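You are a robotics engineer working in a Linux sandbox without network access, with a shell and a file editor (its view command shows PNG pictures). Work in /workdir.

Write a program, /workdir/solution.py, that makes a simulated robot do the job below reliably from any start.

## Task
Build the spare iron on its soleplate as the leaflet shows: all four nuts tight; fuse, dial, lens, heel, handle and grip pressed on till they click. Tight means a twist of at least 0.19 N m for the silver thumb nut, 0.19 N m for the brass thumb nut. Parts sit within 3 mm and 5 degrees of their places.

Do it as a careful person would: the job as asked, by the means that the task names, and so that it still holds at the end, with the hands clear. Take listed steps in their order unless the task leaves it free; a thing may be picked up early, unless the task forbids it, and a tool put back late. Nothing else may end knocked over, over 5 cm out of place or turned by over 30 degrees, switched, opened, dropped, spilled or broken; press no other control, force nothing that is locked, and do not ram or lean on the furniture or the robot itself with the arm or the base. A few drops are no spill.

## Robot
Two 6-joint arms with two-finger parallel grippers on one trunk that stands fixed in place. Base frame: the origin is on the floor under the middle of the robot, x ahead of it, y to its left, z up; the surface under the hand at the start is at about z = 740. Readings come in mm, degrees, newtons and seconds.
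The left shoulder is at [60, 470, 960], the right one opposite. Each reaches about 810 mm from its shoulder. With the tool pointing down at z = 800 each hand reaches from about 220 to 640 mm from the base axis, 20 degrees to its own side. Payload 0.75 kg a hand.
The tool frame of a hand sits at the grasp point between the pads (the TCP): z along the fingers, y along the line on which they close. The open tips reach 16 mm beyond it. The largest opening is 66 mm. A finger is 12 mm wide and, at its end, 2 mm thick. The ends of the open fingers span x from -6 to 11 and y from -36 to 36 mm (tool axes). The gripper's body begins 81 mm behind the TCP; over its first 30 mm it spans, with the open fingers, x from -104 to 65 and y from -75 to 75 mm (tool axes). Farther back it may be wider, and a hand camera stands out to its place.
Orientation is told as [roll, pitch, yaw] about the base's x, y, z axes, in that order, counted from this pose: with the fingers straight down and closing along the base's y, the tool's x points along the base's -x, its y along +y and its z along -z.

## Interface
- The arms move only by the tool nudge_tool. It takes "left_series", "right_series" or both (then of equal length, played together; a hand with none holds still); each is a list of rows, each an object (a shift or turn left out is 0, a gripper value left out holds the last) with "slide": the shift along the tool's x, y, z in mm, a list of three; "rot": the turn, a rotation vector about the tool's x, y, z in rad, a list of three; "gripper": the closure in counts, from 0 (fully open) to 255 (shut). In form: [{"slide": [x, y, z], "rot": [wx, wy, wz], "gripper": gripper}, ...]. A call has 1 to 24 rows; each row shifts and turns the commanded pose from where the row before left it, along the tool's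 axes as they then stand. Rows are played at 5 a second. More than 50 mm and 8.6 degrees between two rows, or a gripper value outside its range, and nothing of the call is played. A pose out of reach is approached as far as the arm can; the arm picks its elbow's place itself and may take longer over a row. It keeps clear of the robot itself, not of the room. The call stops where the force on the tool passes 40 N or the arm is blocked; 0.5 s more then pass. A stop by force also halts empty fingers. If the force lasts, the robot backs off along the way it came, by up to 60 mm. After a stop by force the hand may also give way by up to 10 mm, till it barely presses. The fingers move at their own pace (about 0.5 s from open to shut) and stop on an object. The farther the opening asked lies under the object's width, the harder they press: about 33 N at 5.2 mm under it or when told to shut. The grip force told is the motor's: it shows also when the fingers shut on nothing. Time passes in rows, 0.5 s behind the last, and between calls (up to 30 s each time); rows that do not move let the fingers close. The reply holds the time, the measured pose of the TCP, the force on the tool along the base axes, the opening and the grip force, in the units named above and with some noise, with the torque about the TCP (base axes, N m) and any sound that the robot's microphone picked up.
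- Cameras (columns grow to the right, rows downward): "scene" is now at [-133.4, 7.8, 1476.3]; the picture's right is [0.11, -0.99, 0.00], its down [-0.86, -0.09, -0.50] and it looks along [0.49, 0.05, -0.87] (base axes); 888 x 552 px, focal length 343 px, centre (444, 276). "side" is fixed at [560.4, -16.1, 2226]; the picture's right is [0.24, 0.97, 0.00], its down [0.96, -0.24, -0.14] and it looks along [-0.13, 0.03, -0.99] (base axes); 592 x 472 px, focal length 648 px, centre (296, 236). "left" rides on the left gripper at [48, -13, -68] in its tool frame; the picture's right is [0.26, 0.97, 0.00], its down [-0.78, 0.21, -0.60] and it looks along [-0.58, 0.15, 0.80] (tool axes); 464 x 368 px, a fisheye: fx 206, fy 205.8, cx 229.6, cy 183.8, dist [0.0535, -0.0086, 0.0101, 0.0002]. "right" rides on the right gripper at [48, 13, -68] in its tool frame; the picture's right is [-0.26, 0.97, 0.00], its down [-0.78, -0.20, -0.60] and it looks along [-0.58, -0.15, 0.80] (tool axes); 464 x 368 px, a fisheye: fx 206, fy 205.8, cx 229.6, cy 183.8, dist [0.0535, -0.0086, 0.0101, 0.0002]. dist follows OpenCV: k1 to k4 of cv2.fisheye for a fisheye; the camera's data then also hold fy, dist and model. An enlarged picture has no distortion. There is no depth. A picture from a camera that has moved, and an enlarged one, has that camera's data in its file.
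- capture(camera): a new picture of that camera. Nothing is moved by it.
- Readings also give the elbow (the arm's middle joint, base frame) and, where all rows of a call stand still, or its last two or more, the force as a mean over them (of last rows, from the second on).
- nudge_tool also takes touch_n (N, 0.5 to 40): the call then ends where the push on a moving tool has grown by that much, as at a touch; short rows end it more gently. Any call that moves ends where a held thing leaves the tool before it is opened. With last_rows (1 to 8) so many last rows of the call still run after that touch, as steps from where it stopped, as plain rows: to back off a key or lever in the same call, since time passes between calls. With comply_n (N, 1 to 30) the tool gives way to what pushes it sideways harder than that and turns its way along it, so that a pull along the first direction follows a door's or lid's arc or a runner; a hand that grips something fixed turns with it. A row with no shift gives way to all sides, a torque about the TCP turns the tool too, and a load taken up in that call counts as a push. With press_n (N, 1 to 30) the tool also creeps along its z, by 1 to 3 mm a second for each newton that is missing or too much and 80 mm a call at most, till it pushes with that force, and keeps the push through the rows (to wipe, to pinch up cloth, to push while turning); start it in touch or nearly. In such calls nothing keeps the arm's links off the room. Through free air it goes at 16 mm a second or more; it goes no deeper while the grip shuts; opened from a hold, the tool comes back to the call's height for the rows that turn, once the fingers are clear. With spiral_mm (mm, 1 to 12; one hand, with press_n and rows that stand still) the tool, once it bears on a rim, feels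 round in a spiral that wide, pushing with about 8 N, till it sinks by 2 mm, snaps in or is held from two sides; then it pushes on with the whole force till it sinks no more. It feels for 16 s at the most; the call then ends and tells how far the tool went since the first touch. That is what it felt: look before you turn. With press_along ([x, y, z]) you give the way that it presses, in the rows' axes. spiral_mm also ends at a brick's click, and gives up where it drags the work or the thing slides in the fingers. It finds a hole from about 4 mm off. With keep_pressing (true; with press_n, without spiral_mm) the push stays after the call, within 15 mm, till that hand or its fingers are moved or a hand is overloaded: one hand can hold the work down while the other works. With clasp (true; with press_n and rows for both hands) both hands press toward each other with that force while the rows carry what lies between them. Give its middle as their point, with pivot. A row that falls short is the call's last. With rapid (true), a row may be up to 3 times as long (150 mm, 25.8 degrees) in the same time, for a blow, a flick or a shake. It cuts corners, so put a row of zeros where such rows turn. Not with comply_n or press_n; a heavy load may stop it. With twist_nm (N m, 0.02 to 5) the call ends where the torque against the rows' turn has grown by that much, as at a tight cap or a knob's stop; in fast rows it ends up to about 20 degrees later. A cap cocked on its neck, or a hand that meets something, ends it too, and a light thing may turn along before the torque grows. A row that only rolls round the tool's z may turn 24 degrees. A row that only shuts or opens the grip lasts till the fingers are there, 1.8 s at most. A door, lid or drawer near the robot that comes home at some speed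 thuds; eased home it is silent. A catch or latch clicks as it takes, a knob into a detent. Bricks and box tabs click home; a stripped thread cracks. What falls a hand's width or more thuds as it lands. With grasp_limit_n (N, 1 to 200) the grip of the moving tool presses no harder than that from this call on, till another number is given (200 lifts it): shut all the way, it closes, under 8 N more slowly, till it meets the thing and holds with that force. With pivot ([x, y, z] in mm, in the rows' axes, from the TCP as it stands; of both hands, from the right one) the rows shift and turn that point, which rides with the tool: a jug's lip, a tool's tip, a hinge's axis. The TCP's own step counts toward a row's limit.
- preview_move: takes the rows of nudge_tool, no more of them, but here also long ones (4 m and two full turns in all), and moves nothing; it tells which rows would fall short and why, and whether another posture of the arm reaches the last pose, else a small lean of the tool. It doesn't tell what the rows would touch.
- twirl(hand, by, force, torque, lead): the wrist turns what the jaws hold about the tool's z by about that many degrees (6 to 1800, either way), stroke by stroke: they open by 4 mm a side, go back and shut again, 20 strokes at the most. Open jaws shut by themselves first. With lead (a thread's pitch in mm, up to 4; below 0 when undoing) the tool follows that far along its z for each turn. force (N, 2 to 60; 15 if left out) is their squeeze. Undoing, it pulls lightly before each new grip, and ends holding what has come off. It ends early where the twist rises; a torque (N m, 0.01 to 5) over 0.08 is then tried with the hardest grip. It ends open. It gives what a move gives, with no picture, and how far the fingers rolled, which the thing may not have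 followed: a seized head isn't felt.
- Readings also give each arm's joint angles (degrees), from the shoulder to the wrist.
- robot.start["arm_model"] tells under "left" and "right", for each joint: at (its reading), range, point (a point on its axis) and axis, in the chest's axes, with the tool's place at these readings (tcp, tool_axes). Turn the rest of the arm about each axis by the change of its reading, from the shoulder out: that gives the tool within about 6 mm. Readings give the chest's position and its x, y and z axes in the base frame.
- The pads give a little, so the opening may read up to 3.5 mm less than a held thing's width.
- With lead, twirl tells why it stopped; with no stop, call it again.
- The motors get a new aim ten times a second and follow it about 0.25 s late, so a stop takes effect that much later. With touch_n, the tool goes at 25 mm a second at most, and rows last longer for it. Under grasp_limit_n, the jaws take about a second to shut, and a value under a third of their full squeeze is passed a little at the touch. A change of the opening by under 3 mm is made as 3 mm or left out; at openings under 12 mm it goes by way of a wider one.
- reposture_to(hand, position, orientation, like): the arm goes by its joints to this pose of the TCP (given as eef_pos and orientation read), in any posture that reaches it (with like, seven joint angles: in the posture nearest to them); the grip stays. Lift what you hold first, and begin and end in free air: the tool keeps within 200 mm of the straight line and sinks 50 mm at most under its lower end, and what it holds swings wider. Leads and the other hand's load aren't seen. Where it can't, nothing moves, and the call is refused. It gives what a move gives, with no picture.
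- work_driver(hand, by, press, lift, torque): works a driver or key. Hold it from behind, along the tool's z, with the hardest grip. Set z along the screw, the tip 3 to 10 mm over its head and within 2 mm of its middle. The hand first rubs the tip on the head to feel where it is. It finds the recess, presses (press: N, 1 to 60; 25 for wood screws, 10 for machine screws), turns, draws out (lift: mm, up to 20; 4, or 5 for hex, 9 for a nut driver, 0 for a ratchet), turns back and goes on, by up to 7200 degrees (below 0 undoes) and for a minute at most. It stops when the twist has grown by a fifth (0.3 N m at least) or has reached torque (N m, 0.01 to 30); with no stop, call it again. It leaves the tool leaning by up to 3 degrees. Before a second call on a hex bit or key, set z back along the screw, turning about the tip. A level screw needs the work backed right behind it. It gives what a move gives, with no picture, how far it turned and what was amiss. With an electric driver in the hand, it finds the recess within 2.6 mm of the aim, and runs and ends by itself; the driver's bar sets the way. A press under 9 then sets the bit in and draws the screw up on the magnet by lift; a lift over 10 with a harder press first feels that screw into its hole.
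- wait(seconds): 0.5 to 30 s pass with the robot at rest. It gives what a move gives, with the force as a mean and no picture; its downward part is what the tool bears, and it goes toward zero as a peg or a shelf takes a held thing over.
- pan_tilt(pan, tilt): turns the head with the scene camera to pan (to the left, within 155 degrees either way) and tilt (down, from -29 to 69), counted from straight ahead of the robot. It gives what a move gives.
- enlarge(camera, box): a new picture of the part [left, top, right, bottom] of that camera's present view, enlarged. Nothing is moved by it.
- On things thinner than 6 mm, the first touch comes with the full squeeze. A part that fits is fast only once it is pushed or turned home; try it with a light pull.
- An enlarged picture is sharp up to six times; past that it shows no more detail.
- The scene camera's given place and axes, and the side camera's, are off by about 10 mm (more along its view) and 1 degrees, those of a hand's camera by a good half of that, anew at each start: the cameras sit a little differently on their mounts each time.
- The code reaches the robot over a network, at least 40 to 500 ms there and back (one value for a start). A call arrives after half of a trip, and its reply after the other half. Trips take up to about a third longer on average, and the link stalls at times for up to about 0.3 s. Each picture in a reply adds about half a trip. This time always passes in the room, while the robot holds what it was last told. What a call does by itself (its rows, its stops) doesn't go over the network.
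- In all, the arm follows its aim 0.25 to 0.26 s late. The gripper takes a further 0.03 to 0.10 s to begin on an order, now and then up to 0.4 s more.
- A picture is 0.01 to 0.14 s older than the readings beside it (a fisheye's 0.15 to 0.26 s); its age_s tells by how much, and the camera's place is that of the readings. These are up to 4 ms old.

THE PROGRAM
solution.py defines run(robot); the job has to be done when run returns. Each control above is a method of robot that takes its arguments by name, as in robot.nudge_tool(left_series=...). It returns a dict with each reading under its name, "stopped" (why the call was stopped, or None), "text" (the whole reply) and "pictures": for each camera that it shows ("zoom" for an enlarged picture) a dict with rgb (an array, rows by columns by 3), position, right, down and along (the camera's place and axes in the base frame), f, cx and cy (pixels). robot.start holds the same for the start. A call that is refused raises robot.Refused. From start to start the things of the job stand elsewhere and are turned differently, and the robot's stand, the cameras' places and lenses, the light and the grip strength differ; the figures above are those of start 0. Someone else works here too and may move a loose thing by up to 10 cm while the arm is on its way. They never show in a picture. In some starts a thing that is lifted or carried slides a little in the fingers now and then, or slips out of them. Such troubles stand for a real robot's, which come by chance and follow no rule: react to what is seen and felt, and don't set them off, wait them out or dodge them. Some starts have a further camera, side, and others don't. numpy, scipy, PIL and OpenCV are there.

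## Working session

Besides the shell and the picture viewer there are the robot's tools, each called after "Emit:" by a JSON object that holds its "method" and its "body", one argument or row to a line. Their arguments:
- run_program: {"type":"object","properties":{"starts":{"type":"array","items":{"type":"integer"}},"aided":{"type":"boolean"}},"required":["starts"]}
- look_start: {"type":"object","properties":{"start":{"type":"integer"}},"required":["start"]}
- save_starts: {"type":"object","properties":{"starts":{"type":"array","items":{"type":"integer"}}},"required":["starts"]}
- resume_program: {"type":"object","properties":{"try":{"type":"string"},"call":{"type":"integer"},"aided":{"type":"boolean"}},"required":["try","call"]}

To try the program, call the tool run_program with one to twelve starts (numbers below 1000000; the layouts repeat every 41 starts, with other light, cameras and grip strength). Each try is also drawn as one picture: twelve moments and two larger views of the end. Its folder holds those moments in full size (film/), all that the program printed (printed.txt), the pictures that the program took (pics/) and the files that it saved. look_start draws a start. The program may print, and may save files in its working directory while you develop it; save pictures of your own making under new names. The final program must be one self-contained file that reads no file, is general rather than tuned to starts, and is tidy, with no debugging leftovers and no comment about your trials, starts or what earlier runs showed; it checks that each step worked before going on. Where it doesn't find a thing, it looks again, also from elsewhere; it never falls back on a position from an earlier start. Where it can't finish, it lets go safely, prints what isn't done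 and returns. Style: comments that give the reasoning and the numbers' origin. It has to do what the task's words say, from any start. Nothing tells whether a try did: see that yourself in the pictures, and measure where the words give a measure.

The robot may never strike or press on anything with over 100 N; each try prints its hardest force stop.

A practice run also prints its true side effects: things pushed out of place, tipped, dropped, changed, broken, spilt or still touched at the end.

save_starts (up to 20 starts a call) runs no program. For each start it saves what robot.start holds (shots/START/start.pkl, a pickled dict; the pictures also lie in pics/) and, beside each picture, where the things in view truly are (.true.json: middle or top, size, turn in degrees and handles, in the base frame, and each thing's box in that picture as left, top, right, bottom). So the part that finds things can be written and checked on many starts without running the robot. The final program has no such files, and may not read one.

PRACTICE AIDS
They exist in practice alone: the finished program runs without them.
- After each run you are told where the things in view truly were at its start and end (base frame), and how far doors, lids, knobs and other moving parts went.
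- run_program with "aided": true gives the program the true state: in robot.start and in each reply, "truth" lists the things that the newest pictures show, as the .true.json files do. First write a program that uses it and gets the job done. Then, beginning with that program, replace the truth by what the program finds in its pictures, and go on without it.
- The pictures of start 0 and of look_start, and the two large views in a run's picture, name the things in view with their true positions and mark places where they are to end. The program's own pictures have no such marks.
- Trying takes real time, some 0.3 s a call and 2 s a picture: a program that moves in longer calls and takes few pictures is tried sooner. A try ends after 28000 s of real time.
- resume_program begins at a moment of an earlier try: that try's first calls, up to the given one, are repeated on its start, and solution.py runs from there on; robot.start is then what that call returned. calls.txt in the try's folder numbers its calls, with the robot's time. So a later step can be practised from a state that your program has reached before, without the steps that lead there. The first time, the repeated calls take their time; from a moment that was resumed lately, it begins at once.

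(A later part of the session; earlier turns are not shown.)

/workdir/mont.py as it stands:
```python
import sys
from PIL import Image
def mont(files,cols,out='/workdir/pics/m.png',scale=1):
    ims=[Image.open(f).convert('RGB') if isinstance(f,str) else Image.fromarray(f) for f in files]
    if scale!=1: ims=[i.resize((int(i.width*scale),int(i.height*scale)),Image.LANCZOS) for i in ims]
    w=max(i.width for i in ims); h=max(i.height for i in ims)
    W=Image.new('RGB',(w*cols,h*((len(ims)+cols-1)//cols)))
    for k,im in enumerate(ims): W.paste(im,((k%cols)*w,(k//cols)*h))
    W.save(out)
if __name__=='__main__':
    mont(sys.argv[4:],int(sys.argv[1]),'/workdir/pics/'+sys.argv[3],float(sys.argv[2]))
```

```bash
cd /workdir; export OMP_NUM_THREADS=1; SZ=300 COLS=5 python3 dev/fits.py x1 026_start9 69 70 71 72 73 74 75 76 77 78 2>&1 | tail -1; SZ=300 COLS=5 python3 dev/fits.py x2 026_start37 70 71 72 73 75 80 81 82 84 86 2>&1 | tail -1; cat dev/fits.py; grep -n -A4 '"lens"' src/25_parts.py; grep -n -B1 -A8 '"hood"' src/25_parts.py
```

```text
import sys; sys.path.insert(0,'/workdir')
from mont import mont
import numpy as np, cv2, os
from PIL import Image
# fits.py out run n n n ... (run may change: token containing 'start')
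out=sys.argv[1]; ims=[]; size=int(os.environ.get('SZ',464))
for a in sys.argv[2:]:
    if 'start' in a: run=a; continue
    f='/workdir/runs/%s/'%run+('fits/%03d.jpg'%int(a) if a.isdigit() else a)
    im=Image.open(f).convert('RGB'); im=im.resize((int(im.width*size/im.height),size)); ims.append(np.array(im))
mont(ims,int(os.environ.get('COLS',4)),'/workdir/pics/%s.png'%out)
54:    "lens": (lathe([(7, 0), (7, 8), (5.6, 11.9), (3.2, 13)], n=20, crease=50) + rims(3, 0, (0, 0), facing=-1)).painted(ORANGE),
55-    "dial": (lathe([(19.7, 0), (19.7, 12)], n=32) + rims(2, 12, (10.8, 0)) + rims(3.4, 0, (0, 0), facing=-1)
56-             + rims(1.1, 12, (0, -10.8), (-9.4, 0), (-12.2, 0), (-2.9, 10.8), (0, 10.8), (2.9, 10.8))).painted(CREAM),
57-    "handle": (prism(mirrored(BAR[:, :2]), 42.6, 50.2) + lathe(LEG, STUDS[0], 0, 16, crease=50) + lathe(LEG, STUDS[1], 0, 16, crease=50)
58-               + peg(2.9, 50.2, 55.4, -66.1) + peg(2.9, 50.2, 55.4, 18.9)).painted(CREAM),
--
64:         "lens": [(rot_x(math.pi), 3)],
65-         "dial": [(shift(x, y, 12), 1.1) for x, y in ((0, -10.8), (-9.4, 0), (-12.2, 0), (-2.9, 10.8), (0, 10.8), (2.9, 10.8))]}
45-                  ring(boat(-95.7, 89.1, 46.45), 25), ring(boat(-95.4, 89.8, 46.6), 0), tube=True).painted(TEAL),
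46:    "hood": (loft(ring(boat(-100.7, 95.7, 50), 0), ring(boat(-100, 90.4, 45.2), 8), ring(boat(-99.8, 87, 37), 12.4),
47-                  ring(boat(-99.6, 82.8, 26), 13.2), crease=50) + prism(RIDGE, 13.2, 29)
48-             + rims(3.55, 29, (STUDS[0], 0), (STUDS[1], 0)) + rims(4.65, 29, (-10, 0))
49-             + peg(4, 29, 38, -85.1) + peg(2.5, 29, 35.5, 62.3)).painted(CREAM),
50-    "brass nut": bored(12.35, 11, 3.3).painted(BRASS),
51-    "heel": (prism(mirrored([(-47.5, 45.1), (-35.2, 46.7), (15.5, 27.3), (43.3, 20.8), (49.6, 14.7)]), 20, 26.6)
52-             .moved(rot_y(rad(-90))) + box(-20, 11, -18, 18, 0, 9) + rims(4.5, 9, (0, 0))
53-             + rims(4.5, 0, (0, 0), facing=-1)).painted(TEAL),
54-    "lens": (lathe([(7, 0), (7, 8), (5.6, 11.9), (3.2, 13)], n=20, crease=50) + rims(3, 0, (0, 0), facing=-1)).painted(ORANGE),
```

View /workdir/pics/x1.png

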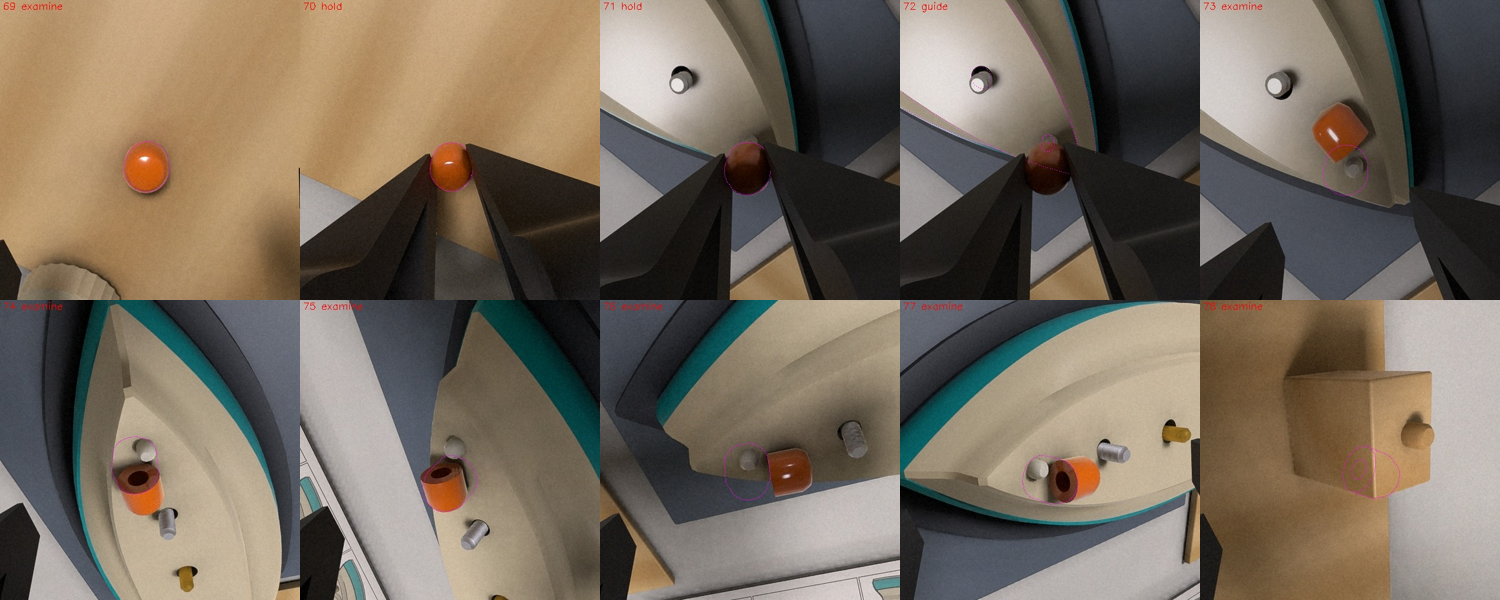

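View /workdir/pics/x2.png

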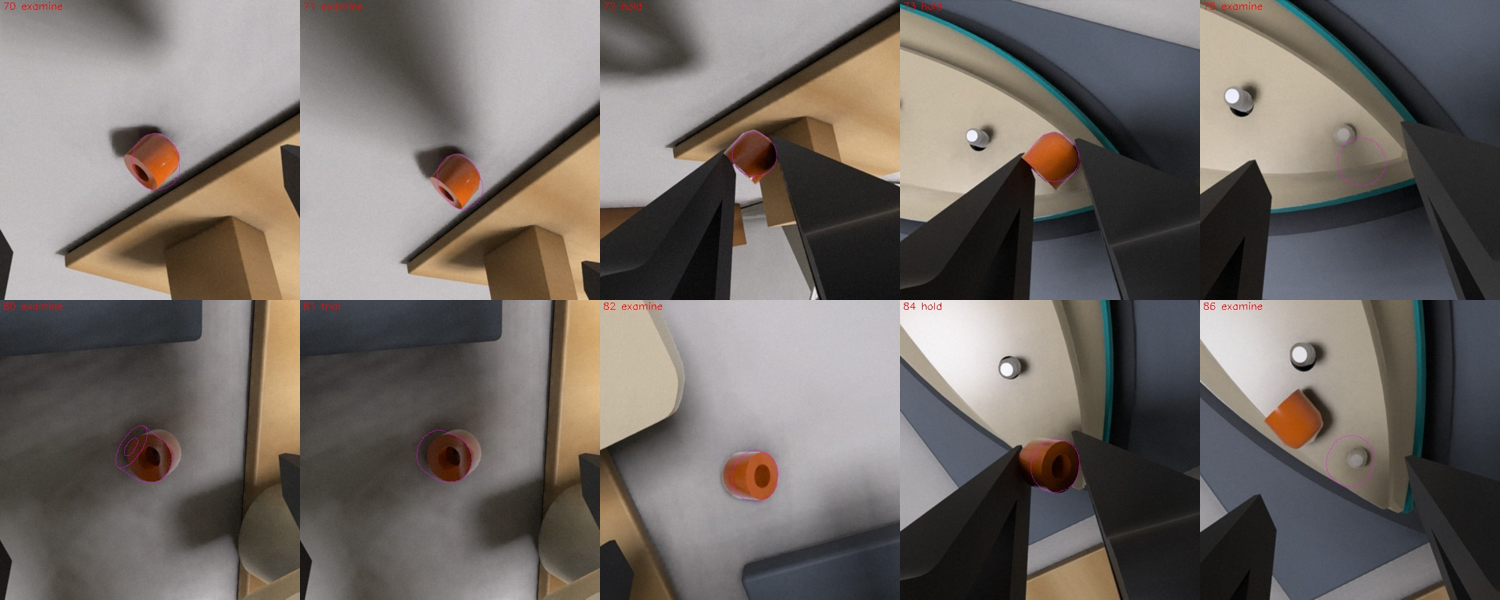

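```bash
cd /workdir; for k in fuse heel lens dial handle grip; do echo "=== $k"; for s in 7 11 5 24 30 37 9 19 33; do awk -v k="$k" -v s=$s '$4=="STEP"{p=($5==k)} p&&$4=="entry"{printf "%s%s e%s",(n++?"\n":""),s,$6} p&&$4=="stirred"{printf " STIR%s",$7} p&&$4=="snag"{printf " snag%s",$6} p&&$4=="seat"{printf " s%s",$6} p&&$4=="push"{gsub(/[][]/," "); printf " %s:%s%s",$5,$8,($NF=="True"?"*":"")} p&&$4=="check"{printf " CHK %s %s %s",$6,$7,$8} END{if(n)print ""}' runs/026_start$s/notes.txt; done; done
```

```text
=== fuse
7 e2.0 s0.0 12:-0.5 20:-0.8 28:-1. 36:-2.1* CHK 1.2 -0.3 1.1
11 e4.6 STIR4.6
11 e2.9 s0.9 12:0.5 20:0.3 28:0.2 36:-0.4* CHK 0.7 1.6 0.9
5 e2.1 s0.2 12:0.2 20:-0. 28:-0.1 36:-1.* CHK 0.4 0.1 2.7
24 e2.9 s2.9 12:1.6 20:1.3 28:1.2 36:0.4 44:-0.4* CHK 1.2 0.6 2.5
30 e1.8 s1.8 12:1.7 20:1.4 28:0.2* CHK 0.8 1.3 0.6
37 e2.1 s2.1 12:2. 20:1.9 28:1.9 36:0.8* CHK 0.3 0.0 3.0
9 e2.1 s-0.5 12:-1.5 20:-1.7 28:-2.6* CHK 0.4 0.1 2.3
19 e2.3 s2.0 12:2. 20:2.1 28:2. 36:1.2* CHK 1.2 1.8 3.8
33 e1.7 s-2.2 12:-3.9 20:-4.2 28:-4.9* CHK 0.3 0.3 1.3
=== heel
5 e4.4 s0.2 CHK 1.6 1.5 1.9 12:1.2 20:1.2 28:0.1* CHK 1.7 -0.1 0.2
24 e5.6 s1.0 CHK 3.3 1.6 1.7 12:-1.5 20:-1.7 28:-2.5* CHK 1.4 0.1 3.5
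30 e4.0 s0.8 CHK 0.5 0.7 1.4 12:-0.1 20:-0.8 28:-1.3* CHK 1.0 -0.1 1.7
37 e0.6 s0.5 CHK 1.3 0.1 1.7 12:-0.5 20:-1.2 28:-1.8* CHK 1.0 -0.2 3.0
9 e3.5 s0.6 CHK 0.4 0.0 1.5 12:0.7 20:0.5 28:0.3 36:0.2 44:-0.* CHK 2.9 -0.9 1.0
19 e3.7 s0.6 CHK 1.3 1.0 3.4 12:-0.9 20:-1.1 28:-1.9* CHK 0.7 0.1 3.8
33 e6.1 s1.7 CHK 1.4 -0.3 1.1 12:-0.9 20:-1.1 28:-1.5 36:-2.3* CHK 1.2 -0.1 2.4
=== lens
7 e2.4 s0.1 12:-0.3 20:-1.2* CHK 0.4 -1.3 1.2
11 e3.5 s-0.2 12:-0.5 20:-1.4* CHK 1.3 -1.5 0.1
5 e2.4 s2.2 12:2.3 20:2.2 28:-2.* CHK 4.1 -2.2 0.7
24 e3.7 s-0.2 12:-0.4 20:-0.6 28:-0.7 36:-0.7 44:-0.8 52:-0.9 60:-1. CHK 0.9 -0.2 1.4 12:0.7 20:0.8 28:0.* CHK 2.3 -0.4 1.3
30 e3.9 s3.0 12:3.1 20:3. 28:3. 36:2.7 44:2. 52:-3.3* CHK 1.0 -2.8 0.8
37 e2.8 s2.2 12:2. 20:2.2 28:2.1 36:1.5 44:1.3 52:-5.6
37 e2.4 s0.2 12:-0.3 20:-0.4 28:-0.3 36:-2.6 44:-3. 52:-3.2 60:-3.1 68:-1.7
9 e3.3 s3.4 12:3.3 20:3.3 28:3.4 36:3. 44:1.1 52:-0.1 60:1.6
19 e3.3 s0.2 12:-0.4 20:-0.4 28:-1.3* CHK 0.4 -1.0 0.3
33 e2.8 s-0.1 12:-0.3 20:-0.4 28:-0.4 36:-0.9* CHK 2.7 -1.2 1.1
=== dial
7 e3.9 snag7.8 s1.4 12:0.6 20:0.2 28:-0.7* CHK 2.3 1.6 1.0
11 e5.0 s0.9 12:0.8 20:0.7 28:0.6 36:0.4 44:-0.9* CHK 2.2 -0.2 1.0
5 e2.4 s0.9 12:0.5 20:0.5 28:0.6 36:0.4 44:-3.7* CHK 1.9 0.8 0.6
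24 e4.6 s0.9 12:0.5 20:0.5 28:-0.3* CHK 1.4 -0.0 0.4
30 e0.8 s1.4 12:0.5 20:0.3 28:-0.6* CHK 1.2 0.3 0.7
19 e2.2 s1.3 12:1. 20:1.1 28:0.7 36:-0.1* CHK 0.7 -0.1 0.9
33 e3.6 s1.6 12:1.1 20:0.8 28:0.7 36:-0.2* CHK 0.4 -0.6 0.6
=== handle
7 e4.5 s1.5 12:1.4 20:0.6 28:0.2 36:-0.4 44:-1.1* CHK 0.6 -0.4 1.3
11 e4.2 s0.8 12:0.6 20:0.2 28:-0.1 36:-1.3* CHK 2.0 -1.3 0.8
5 e9.0 snag9.4 snag9.6 s0.1 12:-0.5 20:-0.6 28:-0.7 36:-0.9 44:-1.3* CHK 3.5 -0.8 0.4
30 e3.7 s0.0 12:-0.2 20:-0.2 28:-0.2 36:-0.6* CHK 1.4 -1.2 1.0
19 e6.7 s0.7 12:-0.1 20:-0.1 28:-0.3 36:-0.1 44:-0.2 52:-1.2* CHK 0.5 -1.0 0.9
33 e4.6 s1.0 12:0.6 20:0.7 28:0.7 36:0.6 44:0.7 52:-0.1* CHK 1.1 -0.1 0.3
=== grip
7 e2.7 s2.9 12:2.6 20:2.5 28:1.3 36:0.8 44:0.2* CHK 0.3 1.6 1.5
11 e2.5 s0.7 12:0.3 20:-0.2 28:-0.3 36:-0.3 44:-0.9* CHK 0.7 1.0 1.0
5 e4.0 STIR4.1
5 e4.1 STIR4.4
5 e4.2 STIR4.6
5 e5.6 STIR6.1
5 e2.5 s2.2 12:2. 20:2. 28:1.7 36:1.4 44:1.2 52:1.2* CHK 0.9 1.2 1.0
30 e2.2 s2.0 12:2.2 20:2. 28:1.8 36:1.7 44:0.8* CHK 0.4 2.1 1.4
19 e2.5 s2.5 12:2.5 20:2.4 28:2.2 36:2. 44:2.4 52:2.4 CHK 0.2 4.3 1.3 12:1. 20:1. 28:1.1 36:1.1 44:0.6* CHK 0.3 4.2 1.8
33 e3.3 s3.7 12:3.2 20:3.6 28:3.6 36:3.6 44:3.3 52:3.5 CHK 2.9 4.7 2.8 12:-0. 20:0.1 28:0.1 36:0.3 44:-0.1 52:2.3 CHK 4.2 4.8 2.4 CHK 4.0 4.7 2.9 CHK 3.7 5.3 2.6 12:-0.2 20:-0.1 28:0. 36:-0.1 44:-0.1 52:2.3 CHK 4.3 4.7 3.1 CHK 4.2 4.9 3.3 CHK 4.0 5.3 2.9
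33 e3.5 s3.6 12:3.5 20:3.6 28:3.6 36:3.7 44:3.6 52:3.5 CHK 1.4 2.3 1.9 12:-1.8 20:-2. 28:-2.3 36:-2.4 44:-3.* CHK 2.1 2.5 3.0
```

```bash
cd /workdir; awk '/STEP handle/{p=1} p' runs/026_start24/notes.txt | grep -v -E " sight | neighbour | draw | hoist0 " | cut -c1-150 | head -24; ls runs/026_start24/film | head -20; grep -n -E "^ *(68[0-9]|69[0-9])" runs/026_start24/calls.txt | cut -c1-200
```

```text
#668 t933 r STEP handle 
#668 t933 r route handle 1.0 1 4 False
#672 t941 r examine handle [78] sup 0.72 n291 step [ 0.3  1.2 -0.8] [ 2.  -0.6 -0.3]
#681 t952 r grasp handle -0.8 [ 0.8 -0.4 -0.8] 55.2 [ 24.2  25.6 123.   79.4  36.7  51.4]
#682 t954 r width handle 33.3 33.2
#683 t955 r hoist  0.0 [ 0.8  0.1 -2.3] 341.7 421.0 None
#684 t955 r hold handle [79] sup 0.68 n160 step [ 0.3  0.2 -0.1] [ 0.3 -0.1  0. ]
#684 t955 r lookout handle 29.9 29.9 [0. 0. 0.]
#686 t960 r TROUBLE handle the part slipped out of the fingers
#694 t0 - survey  [] ['handle'] [ 0.1 -0.3] [0. 0.]
#698 t983 r found by hand handle [165.2 -54.4  36.8] [0.2 0.3 0.9]
#698 t983 r route handle 1.2 1 2 False
#703 t998 r examine handle [80] sup 0.39 n280 step [-4.   4.4 -9.3] [-5.1 -1.4 -3.2]
#703 t998 r trial handle [81] sup 0.27 n153 step [-1.4  1.4  0.3] [ 1.5 -1.1  0.7]
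#703 t998 r route handle 0.9 1 5 False
#708 t1010 r examine handle [82] sup 0.25 n314 step [-0.5 -2.4  0.1] [3.1 5.1 2.4]
#708 t1010 r trial handle [83] sup 0.21 n176 step [ 0.6  0.3 -0.3] [ 3.2 -2.3  2. ]
#712 t1018 r examine handle [84] sup 0.30 n394 step [-0.2 -2.2 -0.6] [1.7 2.2 1. ]
#712 t1018 r trial handle [85] sup 0.23 n202 step [ 1.2  1.7 -0.2] [ 0.2 -0.4 -1.3]
#716 t1025 r examine handle [86] sup 0.25 n408 step [ 2.1  2.3 -1.3] [-3.5  5.7  6. ]
#716 t1025 r trial handle [87] sup 0.22 n185 step [ 0.3  0.7 -0.2] [ 0.9 -1.6 -1.6]
#720 t1033 r examine handle [88] sup 0.24 n426 step [0.4 1.  0.2] [ 2.4  1.2 -0. ]
#720 t1033 r trial handle [89] sup 0.20 n200 step [1.7 0.7 0.2] [ 3.4 -2.1  2.2]
#720 t1033 r TROUBLE handle the handle is not where it was
00_0s.png
01_52s.png
02_101s.png
03_143s.png
04_229s.png
05_359s.png
06_562s.png
07_731s.png
08_906s.png
09_1060s.png
10_1309s.png
11_1572s.png
680:680 951.2 s nudge_tool
681:681 952.3 s nudge_tool
682:682 953.5 s nudge_tool
683:683 955.3 s nudge_tool
684:684 955.6 s enlarge
685:685 958.6 s nudge_tool
686:686 959.6 s reposture_to
687:687 964.3 s nudge_tool
688:688 964.7 s enlarge
689:689 965.3 s enlarge
690:690 965.8 s enlarge
691:691 966.3 s enlarge
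692:692 966.9 s enlarge
693:693 967.4 s enlarge
694:694 967.9 s enlarge
695:695 981.7 s nudge_tool
696:696 982.8 s nudge_tool
697:697 983.2 s enlarge
698:698 983.7 s capture
699:699 996.4 s nudge_tool
```

View /workdir/runs/026_start24/film.png

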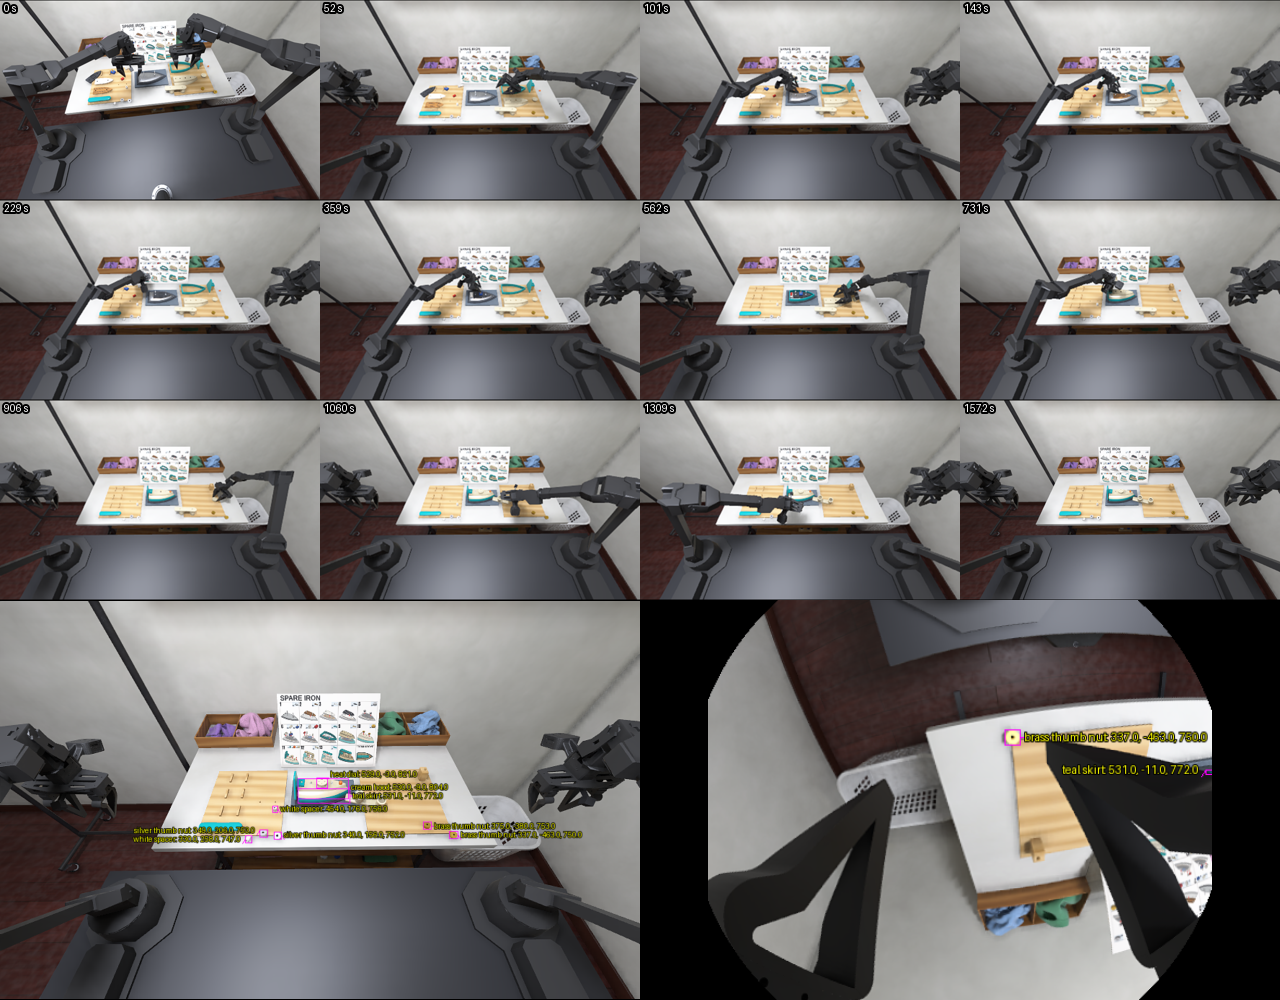

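```bash
cd /workdir; export OMP_NUM_THREADS=1; SZ=340 COLS=4 python3 dev/fits.py x3 026_start24 79 80 82 84 86 88 90 92 2>&1 | tail -1; cat src/25_parts.py; cat src/20_models.py
```

```text
def boat(rear, tip, half_width):
    return hull(rear, tip, np.array([0.922, 1, 0.921, 0.615, 0.02]) * half_width)


def plate(thickness):
    holes = (STUDS[0], 0), (STUDS[1], 0)
    return (prism(hull(-67, 69.8, (27.9, 28.3, 27.2, 20.3, 1.2)), 0, thickness)
            + rims(4.6, thickness, *holes) + rims(4.6, 0, *holes, facing=-1))


def bored(radius, height, bore):
    return lathe([(radius, 0), (radius, height)]) + rims(bore, height, (0, 0)) + rims(bore, 0, (0, 0), facing=-1)


def arch(x, half_width, height):
    """A section of the grip: half of a superellipse."""
    a = np.linspace(0, math.pi, 13)
    return np.column_stack([x + 0 * a, half_width * np.sign(np.cos(a)) * abs(np.cos(a)) ** 0.7, height * abs(np.sin(a)) ** 0.7])


# The outline that the handle's bar and the grip share, as x, half width and the grip's height.
BAR = np.array([(-103.1, 12, 10.2), (-99.2, 17.1, 12), (-60, 17.5, 12), (-40, 16.3, 12), (-22.7, 15.4, 12), (10, 16.4, 12),
                (34.8, 16.4, 12), (43.4, 12.1, 10.1), (49, 4, 5.7)])
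POCKET = rectangle(-26.5, 6.5, -19.3, 19.3), rectangle(-23.5, 3.5, -16.6, 16.6)
RIDGE = hull(-99.7, 82.9, (25, 26, 25.8, 24.1, 17.2, 0.5))
LEG = [(18.7, 0), (18.2, 13), (16.2, 20), (14.5, 28), (15.5, 42.6)]
SCREWS = rims(2.8, 9.4, (-7, -9), (-7, 0), (-7, 9)).moved(rot_y(rad(90)))
SHAPES = {
    "element": plate(4).painted(BROWN),
    "insulator": plate(4).painted(WHITE),
    "pressure plate": (plate(8) + loft(ring(POCKET[0], 8), ring(POCKET[0], 13.6), ring(POCKET[1], 13.6),
                                       ring(POCKET[1], 8), tube=True)).painted(CHARCOAL),
    "silver nut": bored(12.35, 11, 4.3).painted(SILVER),
    "terminal block": ((box(-9, 9, -24, 24, 0, 14) + rims(3, 14, (0, -18), (0, 18))
                        + rims(3, 0, (0, -18), (0, 18), facing=-1)).painted(WHITE)
                       + (peg(2, 14, 19.7, 0, -6, 0.8) + peg(2, 14, 19.7, 0, 6, 0.8)
                          + SCREWS + SCREWS.moved(rot_z(math.pi))).painted(BRASS)),
    "thermostat": (box(-12.8, 12.8, -15.9, 15.9, 0, 15.8).painted(BLUE) + prism(circle(5.4, n=12), 15.8, 18).painted(SILVER)
                   + peg(3, 18, 41).painted(BRASS)),
    "spacer": bored(8, 17, 3.5).painted(WHITE),
    "fuse": (box(-6.85, 6.85, -11.85, 11.85, 0.1, 13.9) + rims(2.5, 0, (0, -6), (0, 6), facing=-1)).painted(RED),
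    "skirt": loft(ring(boat(-101.5, 100, 52.2), 0), ring(boat(-101.1, 100.3, 51.7), 12.5), ring(boat(-99.7, 95.9, 50.45), 25),
                  ring(boat(-95.7, 89.1, 46.45), 25), ring(boat(-95.4, 89.8, 46.6), 0), tube=True).painted(TEAL),
    "hood": (loft(ring(boat(-100.7, 95.7, 50), 0), ring(boat(-100, 90.4, 45.2), 8), ring(boat(-99.8, 87, 37), 12.4),
                  ring(boat(-99.6, 82.8, 26), 13.2), crease=50) + prism(RIDGE, 13.2, 29)
             + rims(3.55, 29, (STUDS[0], 0), (STUDS[1], 0)) + rims(4.65, 29, (-10, 0))
             + peg(4, 29, 38, -85.1) + peg(2.5, 29, 35.5, 62.3)).painted(CREAM),
    "brass nut": bored(12.35, 11, 3.3).painted(BRASS),
    "heel": (prism(mirrored([(-47.5, 45.1), (-35.2, 46.7), (15.5, 27.3), (43.3, 20.8), (49.6, 14.7)]), 20, 26.6)
             .moved(rot_y(rad(-90))) + box(-20, 11, -18, 18, 0, 9) + rims(4.5, 9, (0, 0))
             + rims(4.5, 0, (0, 0), facing=-1)).painted(TEAL),
    "lens": (lathe([(7, 0), (7, 8), (5.6, 11.9), (3.2, 13)], n=20, crease=50) + rims(3, 0, (0, 0), facing=-1)).painted(ORANGE),
    "dial": (lathe([(19.7, 0), (19.7, 12)], n=32) + rims(2, 12, (10.8, 0)) + rims(3.4, 0, (0, 0), facing=-1)
             + rims(1.1, 12, (0, -10.8), (-9.4, 0), (-12.2, 0), (-2.9, 10.8), (0, 10.8), (2.9, 10.8))).painted(CREAM),
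    "handle": (prism(mirrored(BAR[:, :2]), 42.6, 50.2) + lathe(LEG, STUDS[0], 0, 16, crease=50) + lathe(LEG, STUDS[1], 0, 16, crease=50)
               + peg(2.9, 50.2, 55.4, -66.1) + peg(2.9, 50.2, 55.4, 18.9)).painted(CREAM),
    "grip": loft(*(arch(*section) for section in BAR), crease=50).painted(TEAL),
}
# Holes, pins and dots (a pose whose z faces out, and a radius) by which to tell poses whose outlines are alike.
SPOTS = {"fuse": [(shift(0, y, 0) @ rot_x(math.pi), 2.5) for y in (-6, 6)],
         "terminal block": [(shift(0, y, 15), 2.5) for y in (-6, 6)],
         "lens": [(rot_x(math.pi), 3)],
         "dial": [(shift(x, y, 12), 1.1) for x, y in ((0, -10.8), (-9.4, 0), (-12.2, 0), (-2.9, 10.8), (0, 10.8), (2.9, 10.8))]}


# ---------------------------------------------------------------------------------------------------------------------
# The bench, the parts and the hand. Sizes were measured by fitting these shapes to enlarged pictures.
# ---------------------------------------------------------------------------------------------------------------------

# A paint is its chroma (see chroma()), how far that may stray, and its darkest and brightest grey level.
BLACK = (0.0, 0.0, 0.15, 0, 75)
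STEEL = (0.0, 0.0, 0.07, 25, 255)
WOOD = (0.18, -0.28, 0.07, 35, 255)
SLATE = (-0.085, 0.125, 0.05, 20, 170)
GRAPHITE = (-0.03, 0.06, 0.07, 0, 130)
CHARCOAL = (-0.01, 0.08, 0.12, 0, 90)
WHITE = (0.0, 0.0, 0.13, 35, 255)
SILVER = (-0.01, 0.02, 0.13, 30, 255)
CREAM = (0.055, -0.135, 0.1, 35, 255)
BROWN = (0.45, -0.4, 0.13, 20, 255)
BRASS = (0.33, -0.72, 0.2, 25, 255)
ORANGE = (0.9, -0.55, 0.25, 25, 255)
RED = (1.5, -0.05, 0.35, 15, 255)
BLUE = (-0.3, 0.85, 0.3, 10, 255)
TEAL = (-1.05, 0.03, 0.35, 10, 255)

# The bench's axes: the origin lies on the table under the jig's middle, x points to the iron's nose, z up.
TABLE_Z = 740.0
BOARD_TOP, SOLE_TOP = 8.0, 25.8
STUDS = (-50.0, 30.0)
STUD_TOP = 84.2
STUD = [(3.9, SOLE_TOP), (3.9, 48.8), (2.85, 50.3), (2.85, 82.7), (1.75, STUD_TOP)]
PIN = [(2.35, SOLE_TOP), (2.35, 33.2), (1.35, 35.2)]
# The boards' and the jig's edges are rounded, and seem to lie 0.4 mm inside them.
JIG = (prism(rectangle(-128.5, 126.8, -79.55, 79.55), 0.7, 13.5).painted(SLATE)
       + prism(hull(-112.9, 120.8, (59.3, 64.3, 59.15, 39.55, 1.3)), 13.5, 19.1).painted(GRAPHITE))
SOLE = (prism(hull(-99.9, 98.1, (47.3, 51.25, 47.25, 31.7, 1.3)), 19.1, 19.8)
        + prism(hull(-94.3, 88.5, (41.8, 45.55, 41.85, 27.75, 0.7)), 19.8, SOLE_TOP)
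        + lathe(STUD, STUDS[0], 0, 12) + lathe(STUD, STUDS[1], 0, 12)
        + lathe(PIN, -82, -18, 8) + lathe(PIN, -82, 18, 8)).painted(STEEL)
BOARDS = (box(-455.4, -156.1, -184.9, 144.8, 0.7, 7.65).painted(WOOD), box(154.3, 453.6, -184.9, 144.8, 0.7, 7.65).painted(WOOD))
STAND = JIG + SOLE
BENCH = STAND + BOARDS[0] + BOARDS[1]
# What stands on the boards: rails for the grip and the plates, and the heel's post; pegs for the spacers and the heel.
RAILS = [box(x - 4, x + 4, y - half, y + half, 8, 16) for x in (-390.7, -325.3)
         for y, half in ((-155.5, 16), (-78.5, 23.5), (9, 23.5), (96, 23.5))]
RACKS = sum(RAILS[1:], RAILS[0]).painted(WOOD), box(403.5, 429.5, 72, 107, 8, 56.2).painted(WOOD)
HEEL_POST = np.array([419.2, 89.4, 56.2])
PEGS = peg(2.7, 8, 16, -250.5, -35) + peg(2.7, 8, 16, -190.5, -35), peg(3.5, 56.2, 63, *HEEL_POST[:2])
TABLE = (-600, 600, -232, 313)
# Behind the table's free part stand trays of cloths, and between them an A3 leaflet leans back by 30 degrees.
TRAYS = box(-700, 700, 313, 345, 0, 70) + box(-700, 700, 345, 480, 0, 150)
LEAFLET = (box(-210, 210, 0, 297, -3, 0) + mark(rectangle(-202, 202, 9, 262), 0)).moved(shift(0, 0, 2) @ rot_x(rad(60))).painted(WHITE)

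TIP = np.array([3.5, 0.0, 16.0])  # the middle of the fingertips' edges, in the tool's axes
OPEN = 66.0


def finger(way):
    """The finger on one side of the shut hand: a tapered blade, the roll on the camera's side and the slide's block."""
    def span(inner, outer):
        return sorted((way * inner, way * outer))

    blade = loft(*(ring(rectangle(-1.7 - 0.355 * back, 8.4 + 0.19 * back, *span(0.1 * back, thick)), TIP[2] - back)
                   for back, thick in ((71.7, 25), (51, 22.7), (26, 12), (0, 1.1))), crease=60)
    roll = prism(circle(9.6, 16.8, 50.1, 16), *span(6.3, 25)).moved(rot_x(rad(-90)))
    return (blade + roll + prism(rectangle(-18.7, 18.7, *span(6.8, 25)), -76, -55.7)).painted(BLACK)


FINGERS = finger(1), finger(-1)


def fingers(width):
    return FINGERS[0].moved(shift(0, width / 2, 0)) + FINGERS[1].moved(shift(0, -width / 2, 0))
```

View /workdir/pics/x3.png

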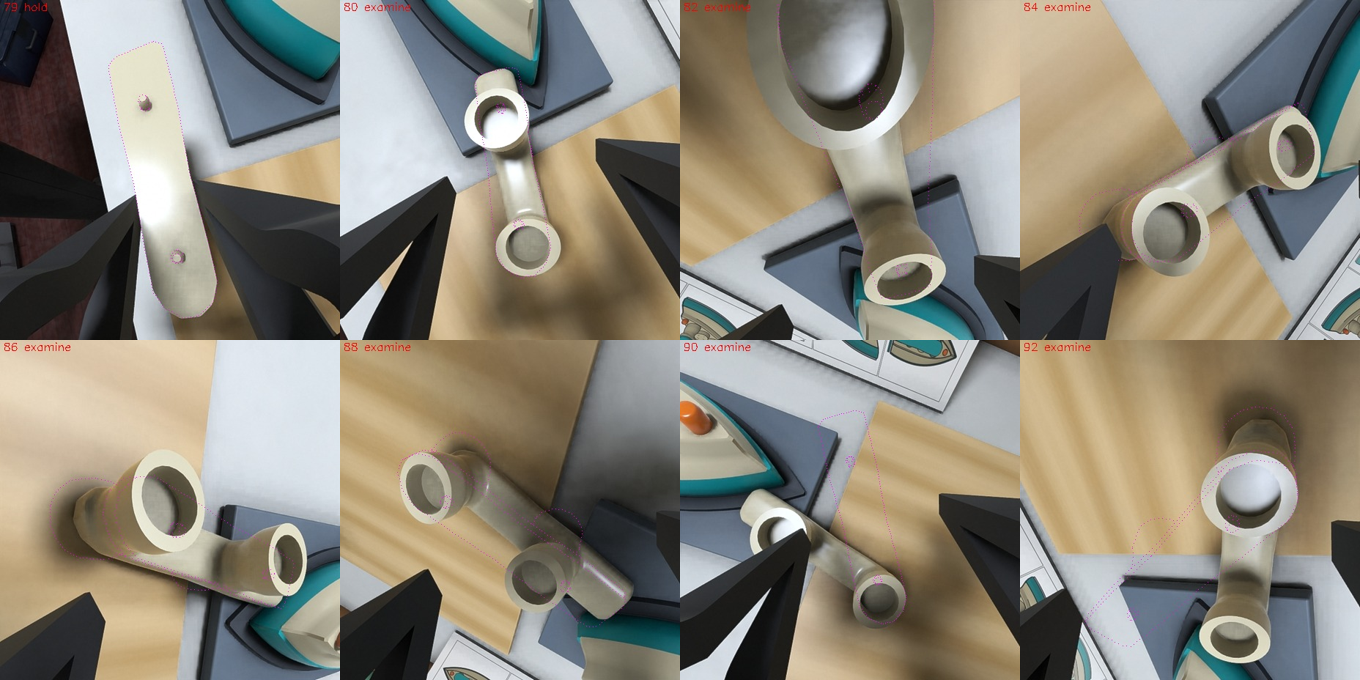

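```bash
cd /workdir; ls runs | sed 's/_start.*//' | uniq -c | tail -12 | tr '\n' ' '; echo; for f in runs/0{19,20,21,22,23,24,25,26}_start*/notes.txt; do grep -H -B2 -E "slipped|has slid|not seen to sit" $f | grep -v -E " sight " | cut -c6-150 | sed 's/.notes.txt//' ; done 2>/dev/null | head -120
```

```text
      1 015       1 016       1 017       1 018      10 019       9 020       9 021       1 022      10 023      10 024      10 025      12 026 
023_start1-#256 t358 r examine heel [17] sup 0.64 n394 step [ 0.8  1.5 -0.7] [-0.  -0.1  0.3]
023_start1-#269 t371 r grasp heel -0.1 [-0.3  0.4 -0.1] 66.0 [ 26.3  53.1  51.8 -22.8  86.1 119.2]
023_start1:#271 t373 r TROUBLE heel the part slipped out of the fingers
023_start13-#400 t548 l guide brass nut [32] sup 0.08 n209 step [0.  0.3 0. ] [ 0.  0. -0.]
023_start13-#406 t555 l seat brass nut 4.4 0.0 [-1.9 -0.9  4.4]
023_start13:#408 t561 l TROUBLE brass nut the part slipped out of the fingers
023_start3-#745 t792 l width dial 39.1 39.4
023_start3-#747 t793 l hold dial [64] sup 0.62 n300 step [ 0.4 -0.2  0.4] [18.5  3.6  1.1]
023_start3:#747 t793 l TROUBLE dial the dial has slid in the fingers
023_start3:#747 t793 l FAILED dial the dial could not be fitted: the dial has slid in the fingers
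023_start9-#340 t534 r hold skirt [64] sup 0.51 n441 step [ 0.5 -0.2  0.3] [-0.2 -0.  -0.2]
023_start9-#344 t538 r hold skirt [65] sup 0.48 n440 step [ 0.4 -2.5  1.5] [-1.5 -2.4 -2.3]
023_start9:#344 t538 r TROUBLE skirt the skirt has slid in the fingers
024_start12-#72 t121 r width heel 51.7 53
024_start12-#75 t124 r hold heel [3] sup 0.86 n168 step [-0.3 -2.1 -3.4] [-3.5 -0.5 -0.2]
024_start12:#75 t124 r EDGE trouble 15 the heel has slid in the fingers

024_start12-#164 t236 r width heel 52.8 53
024_start12-#166 t238 r hold heel [9] sup 0.58 n216 step [-6.9 11.1 -5.2] [28.5 18.6 -0.1]
024_start12:#166 t238 r EDGE trouble 6 the heel has slid in the fingers
024_start12:#173 t248 r STOP  Missing('the heel slipped out of the fingers')
024_start24-#44 t98 l width terminal block 16.8 18
024_start24-#47 t101 l hold terminal block [2] sup 0.75 n263 step [ 0.4 -3.9  3. ] [0.9 1.  0.4]
024_start24:#47 t101 l TROUBLE terminal block the terminal block has slid in the fingers

024_start24-#114 t194 l hold terminal block [7] sup 0.69 n551 step [ 0.5  0.4 -1.8] [-2.1 -6.1  0.6]
024_start24:#114 t194 l TROUBLE terminal block the terminal block has slid in the fingers

024_start24-#236 t359 l width skirt 5.7 5.2
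024_start24-#239 t362 l hold skirt [23] sup 0.57 n187 step [-1.3 -2.2 -4.6] [-0.4 -1.5 -2.9]
024_start24:#239 t362 l TROUBLE skirt the skirt has slid in the fingers

024_start24-#277 t412 l width skirt 5.4 5.2
024_start24-#279 t414 l hold skirt [26] sup 0.44 n184 step [-12.1  -0.6  -0.5] [-0.8 -0.1  1.4]
024_start24:#279 t414 l TROUBLE skirt the skirt has slid in the fingers

024_start24-#311 t459 l width skirt 5.4 5.2
024_start24-#313 t461 l hold skirt [29] sup 0.32 n191 step [ 8.  -0.1 -9.5] [ 2.3  1.9 -0.1]
024_start24:#313 t461 l TROUBLE skirt the skirt has slid in the fingers

024_start24-#356 t518 l hold skirt [34] sup 0.41 n354 step [-5.4  2.3  5.2] [ 7.7 10.6  4.1]
024_start24:#356 t518 l TROUBLE skirt the skirt has slid in the fingers

024_start24-#533 t741 r width hood 54.0 55.5
024_start24-#535 t742 r hold hood [54] sup 0.71 n239 step [-0.8  0.1 -0.1] [-0.   0.5 -0.2]
024_start24:#537 t747 r TROUBLE hood the part slipped out of the fingers
024_start3-#139 t166 r width heel 54.3 53
024_start3-#141 t167 r hold heel [12] sup 0.82 n217 step [-1.7 13.3 -4.5] [27.6  3.1  0.5]
024_start3:#141 t167 r EDGE trouble 6 the heel has slid in the fingers
024_start3:#146 t174 r STOP  Missing('the part slipped out of the fingers')
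024_start34-#102 t156 r width heel 52.5 53
024_start34-#105 t159 r hold heel [8] sup 0.30 n171 step [ 5.3 -1.2  3.2] [ 1.5 -4.4  6.5]
024_start34:#105 t159 r EDGE trouble 200 the heel has slid in the fingers

024_start34-#148 t211 r width heel 54.3 53
024_start34-#150 t213 r hold heel [11] sup 0.72 n207 step [-7.1 11.3 -5.3] [30.7 17.9  0.4]
024_start34:#150 t213 r EDGE trouble 6 the heel has slid in the fingers
024_start34:#154 t218 r STOP  Missing('the part slipped out of the fingers')
024_start8-#54 t92 r hold skirt [3] sup 0.75 n418 step [-0.4 -0.2 -4.1] [1.4 1.  0.7]
024_start8:#54 t92 r TROUBLE skirt the skirt has slid in the fingers
025_start0-#207 t243 l hoist  0.0 [ 0.6 -0.9 -2. ] 495.6 492.1 None
025_start0-#208 t243 l hold silver nut [20] sup 0.63 n293 step [-1.4 -0.3  1. ] [0.9 0.  0.4]
025_start0:#210 t246 l TROUBLE silver nut the part slipped out of the fingers
025_start19-#131 t172 l hoist  10.5 [-0.7 -0.6 -1.3] 533.5 575.7 None
025_start19-#132 t172 l hold pressure plate [12] sup 0.47 n216 step [ 3.1 -2.8 -0. ] [-1.2  2.  -4.4]
025_start19:#134 t177 l TROUBLE pressure plate the part slipped out of the fingers

025_start19-#409 t565 l grasp pressure plate -1.4 [-0.1  0.1 -1.4] 66.0 [-30.2  50.2  79.6 -59.6  29.3 -97.1]
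025_start19-#410 t566 l width pressure plate 55.5 56.4
025_start19:#412 t569 l TROUBLE pressure plate the part slipped out of the fingers
025_start30-#1901 t2515 r hoist  12.0 [ 0.5 -0.8 -4.5] 519.4 525.8 None
025_start30-#1902 t2515 r hold heel [191] sup 0.57 n265 step [ 1.4 -0.3 -0.7] [-0.  -4.6  0.4]
025_start30:#1904 t2522 r TROUBLE heel the part slipped out of the fingers
025_start35:#1083 t1670 l TROUBLE brass nut the part slipped out of the fingers
025_start9-#190 t256 l hold pressure plate [15] sup 0.39 n562 step [ -5.8   4.3 -23.3] [ 0.5 22.9  4.8]
025_start9:#190 t256 l TROUBLE pressure plate the pressure plate has slid in the fingers
026_start19-#411 t484 r hold skirt [46] sup 0.51 n430 step [-1.5  0.8 -1.7] [ 2.4 -0.3  0.3]
026_start19:#411 t484 r TROUBLE skirt the skirt has slid in the fingers
026_start2-#335 t498 l grasp silver nut -1.2 [-0.   0.2 -1.2] 46.7 [-36.7  54.1  59.7  -1.9  69.1  53.5]
026_start2-#336 t499 l width silver nut 23.4 24.7
026_start2:#338 t502 l TROUBLE silver nut the part slipped out of the fingers
026_start24-#203 t298 l hoist  0.0 [-0.7 -0.9 -3.5] 492.6 584.9 None
026_start24-#204 t298 l hold thermostat [22] sup 0.71 n272 step [-0.3  0.3 -8.3] [-4.6  3.5  0.4]
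026_start24:#204 t298 l TROUBLE thermostat the thermostat has slid in the fingers
026_start24:#206 t304 l TROUBLE thermostat the part slipped out of the fingers

026_start24-#684 t955 r hold handle [79] sup 0.68 n160 step [ 0.3  0.2 -0.1] [ 0.3 -0.1  0. ]
026_start24-#684 t955 r lookout handle 29.9 29.9 [0. 0. 0.]
026_start24:#686 t960 r TROUBLE handle the part slipped out of the fingers
026_start5-#494 t716 l hold heel [62] sup 0.68 n510 step [-0.6  0.4 -9.6] [ 0.8  0.8 -0.2]
026_start5:#494 t716 l TROUBLE heel the heel has slid in the fingers
```

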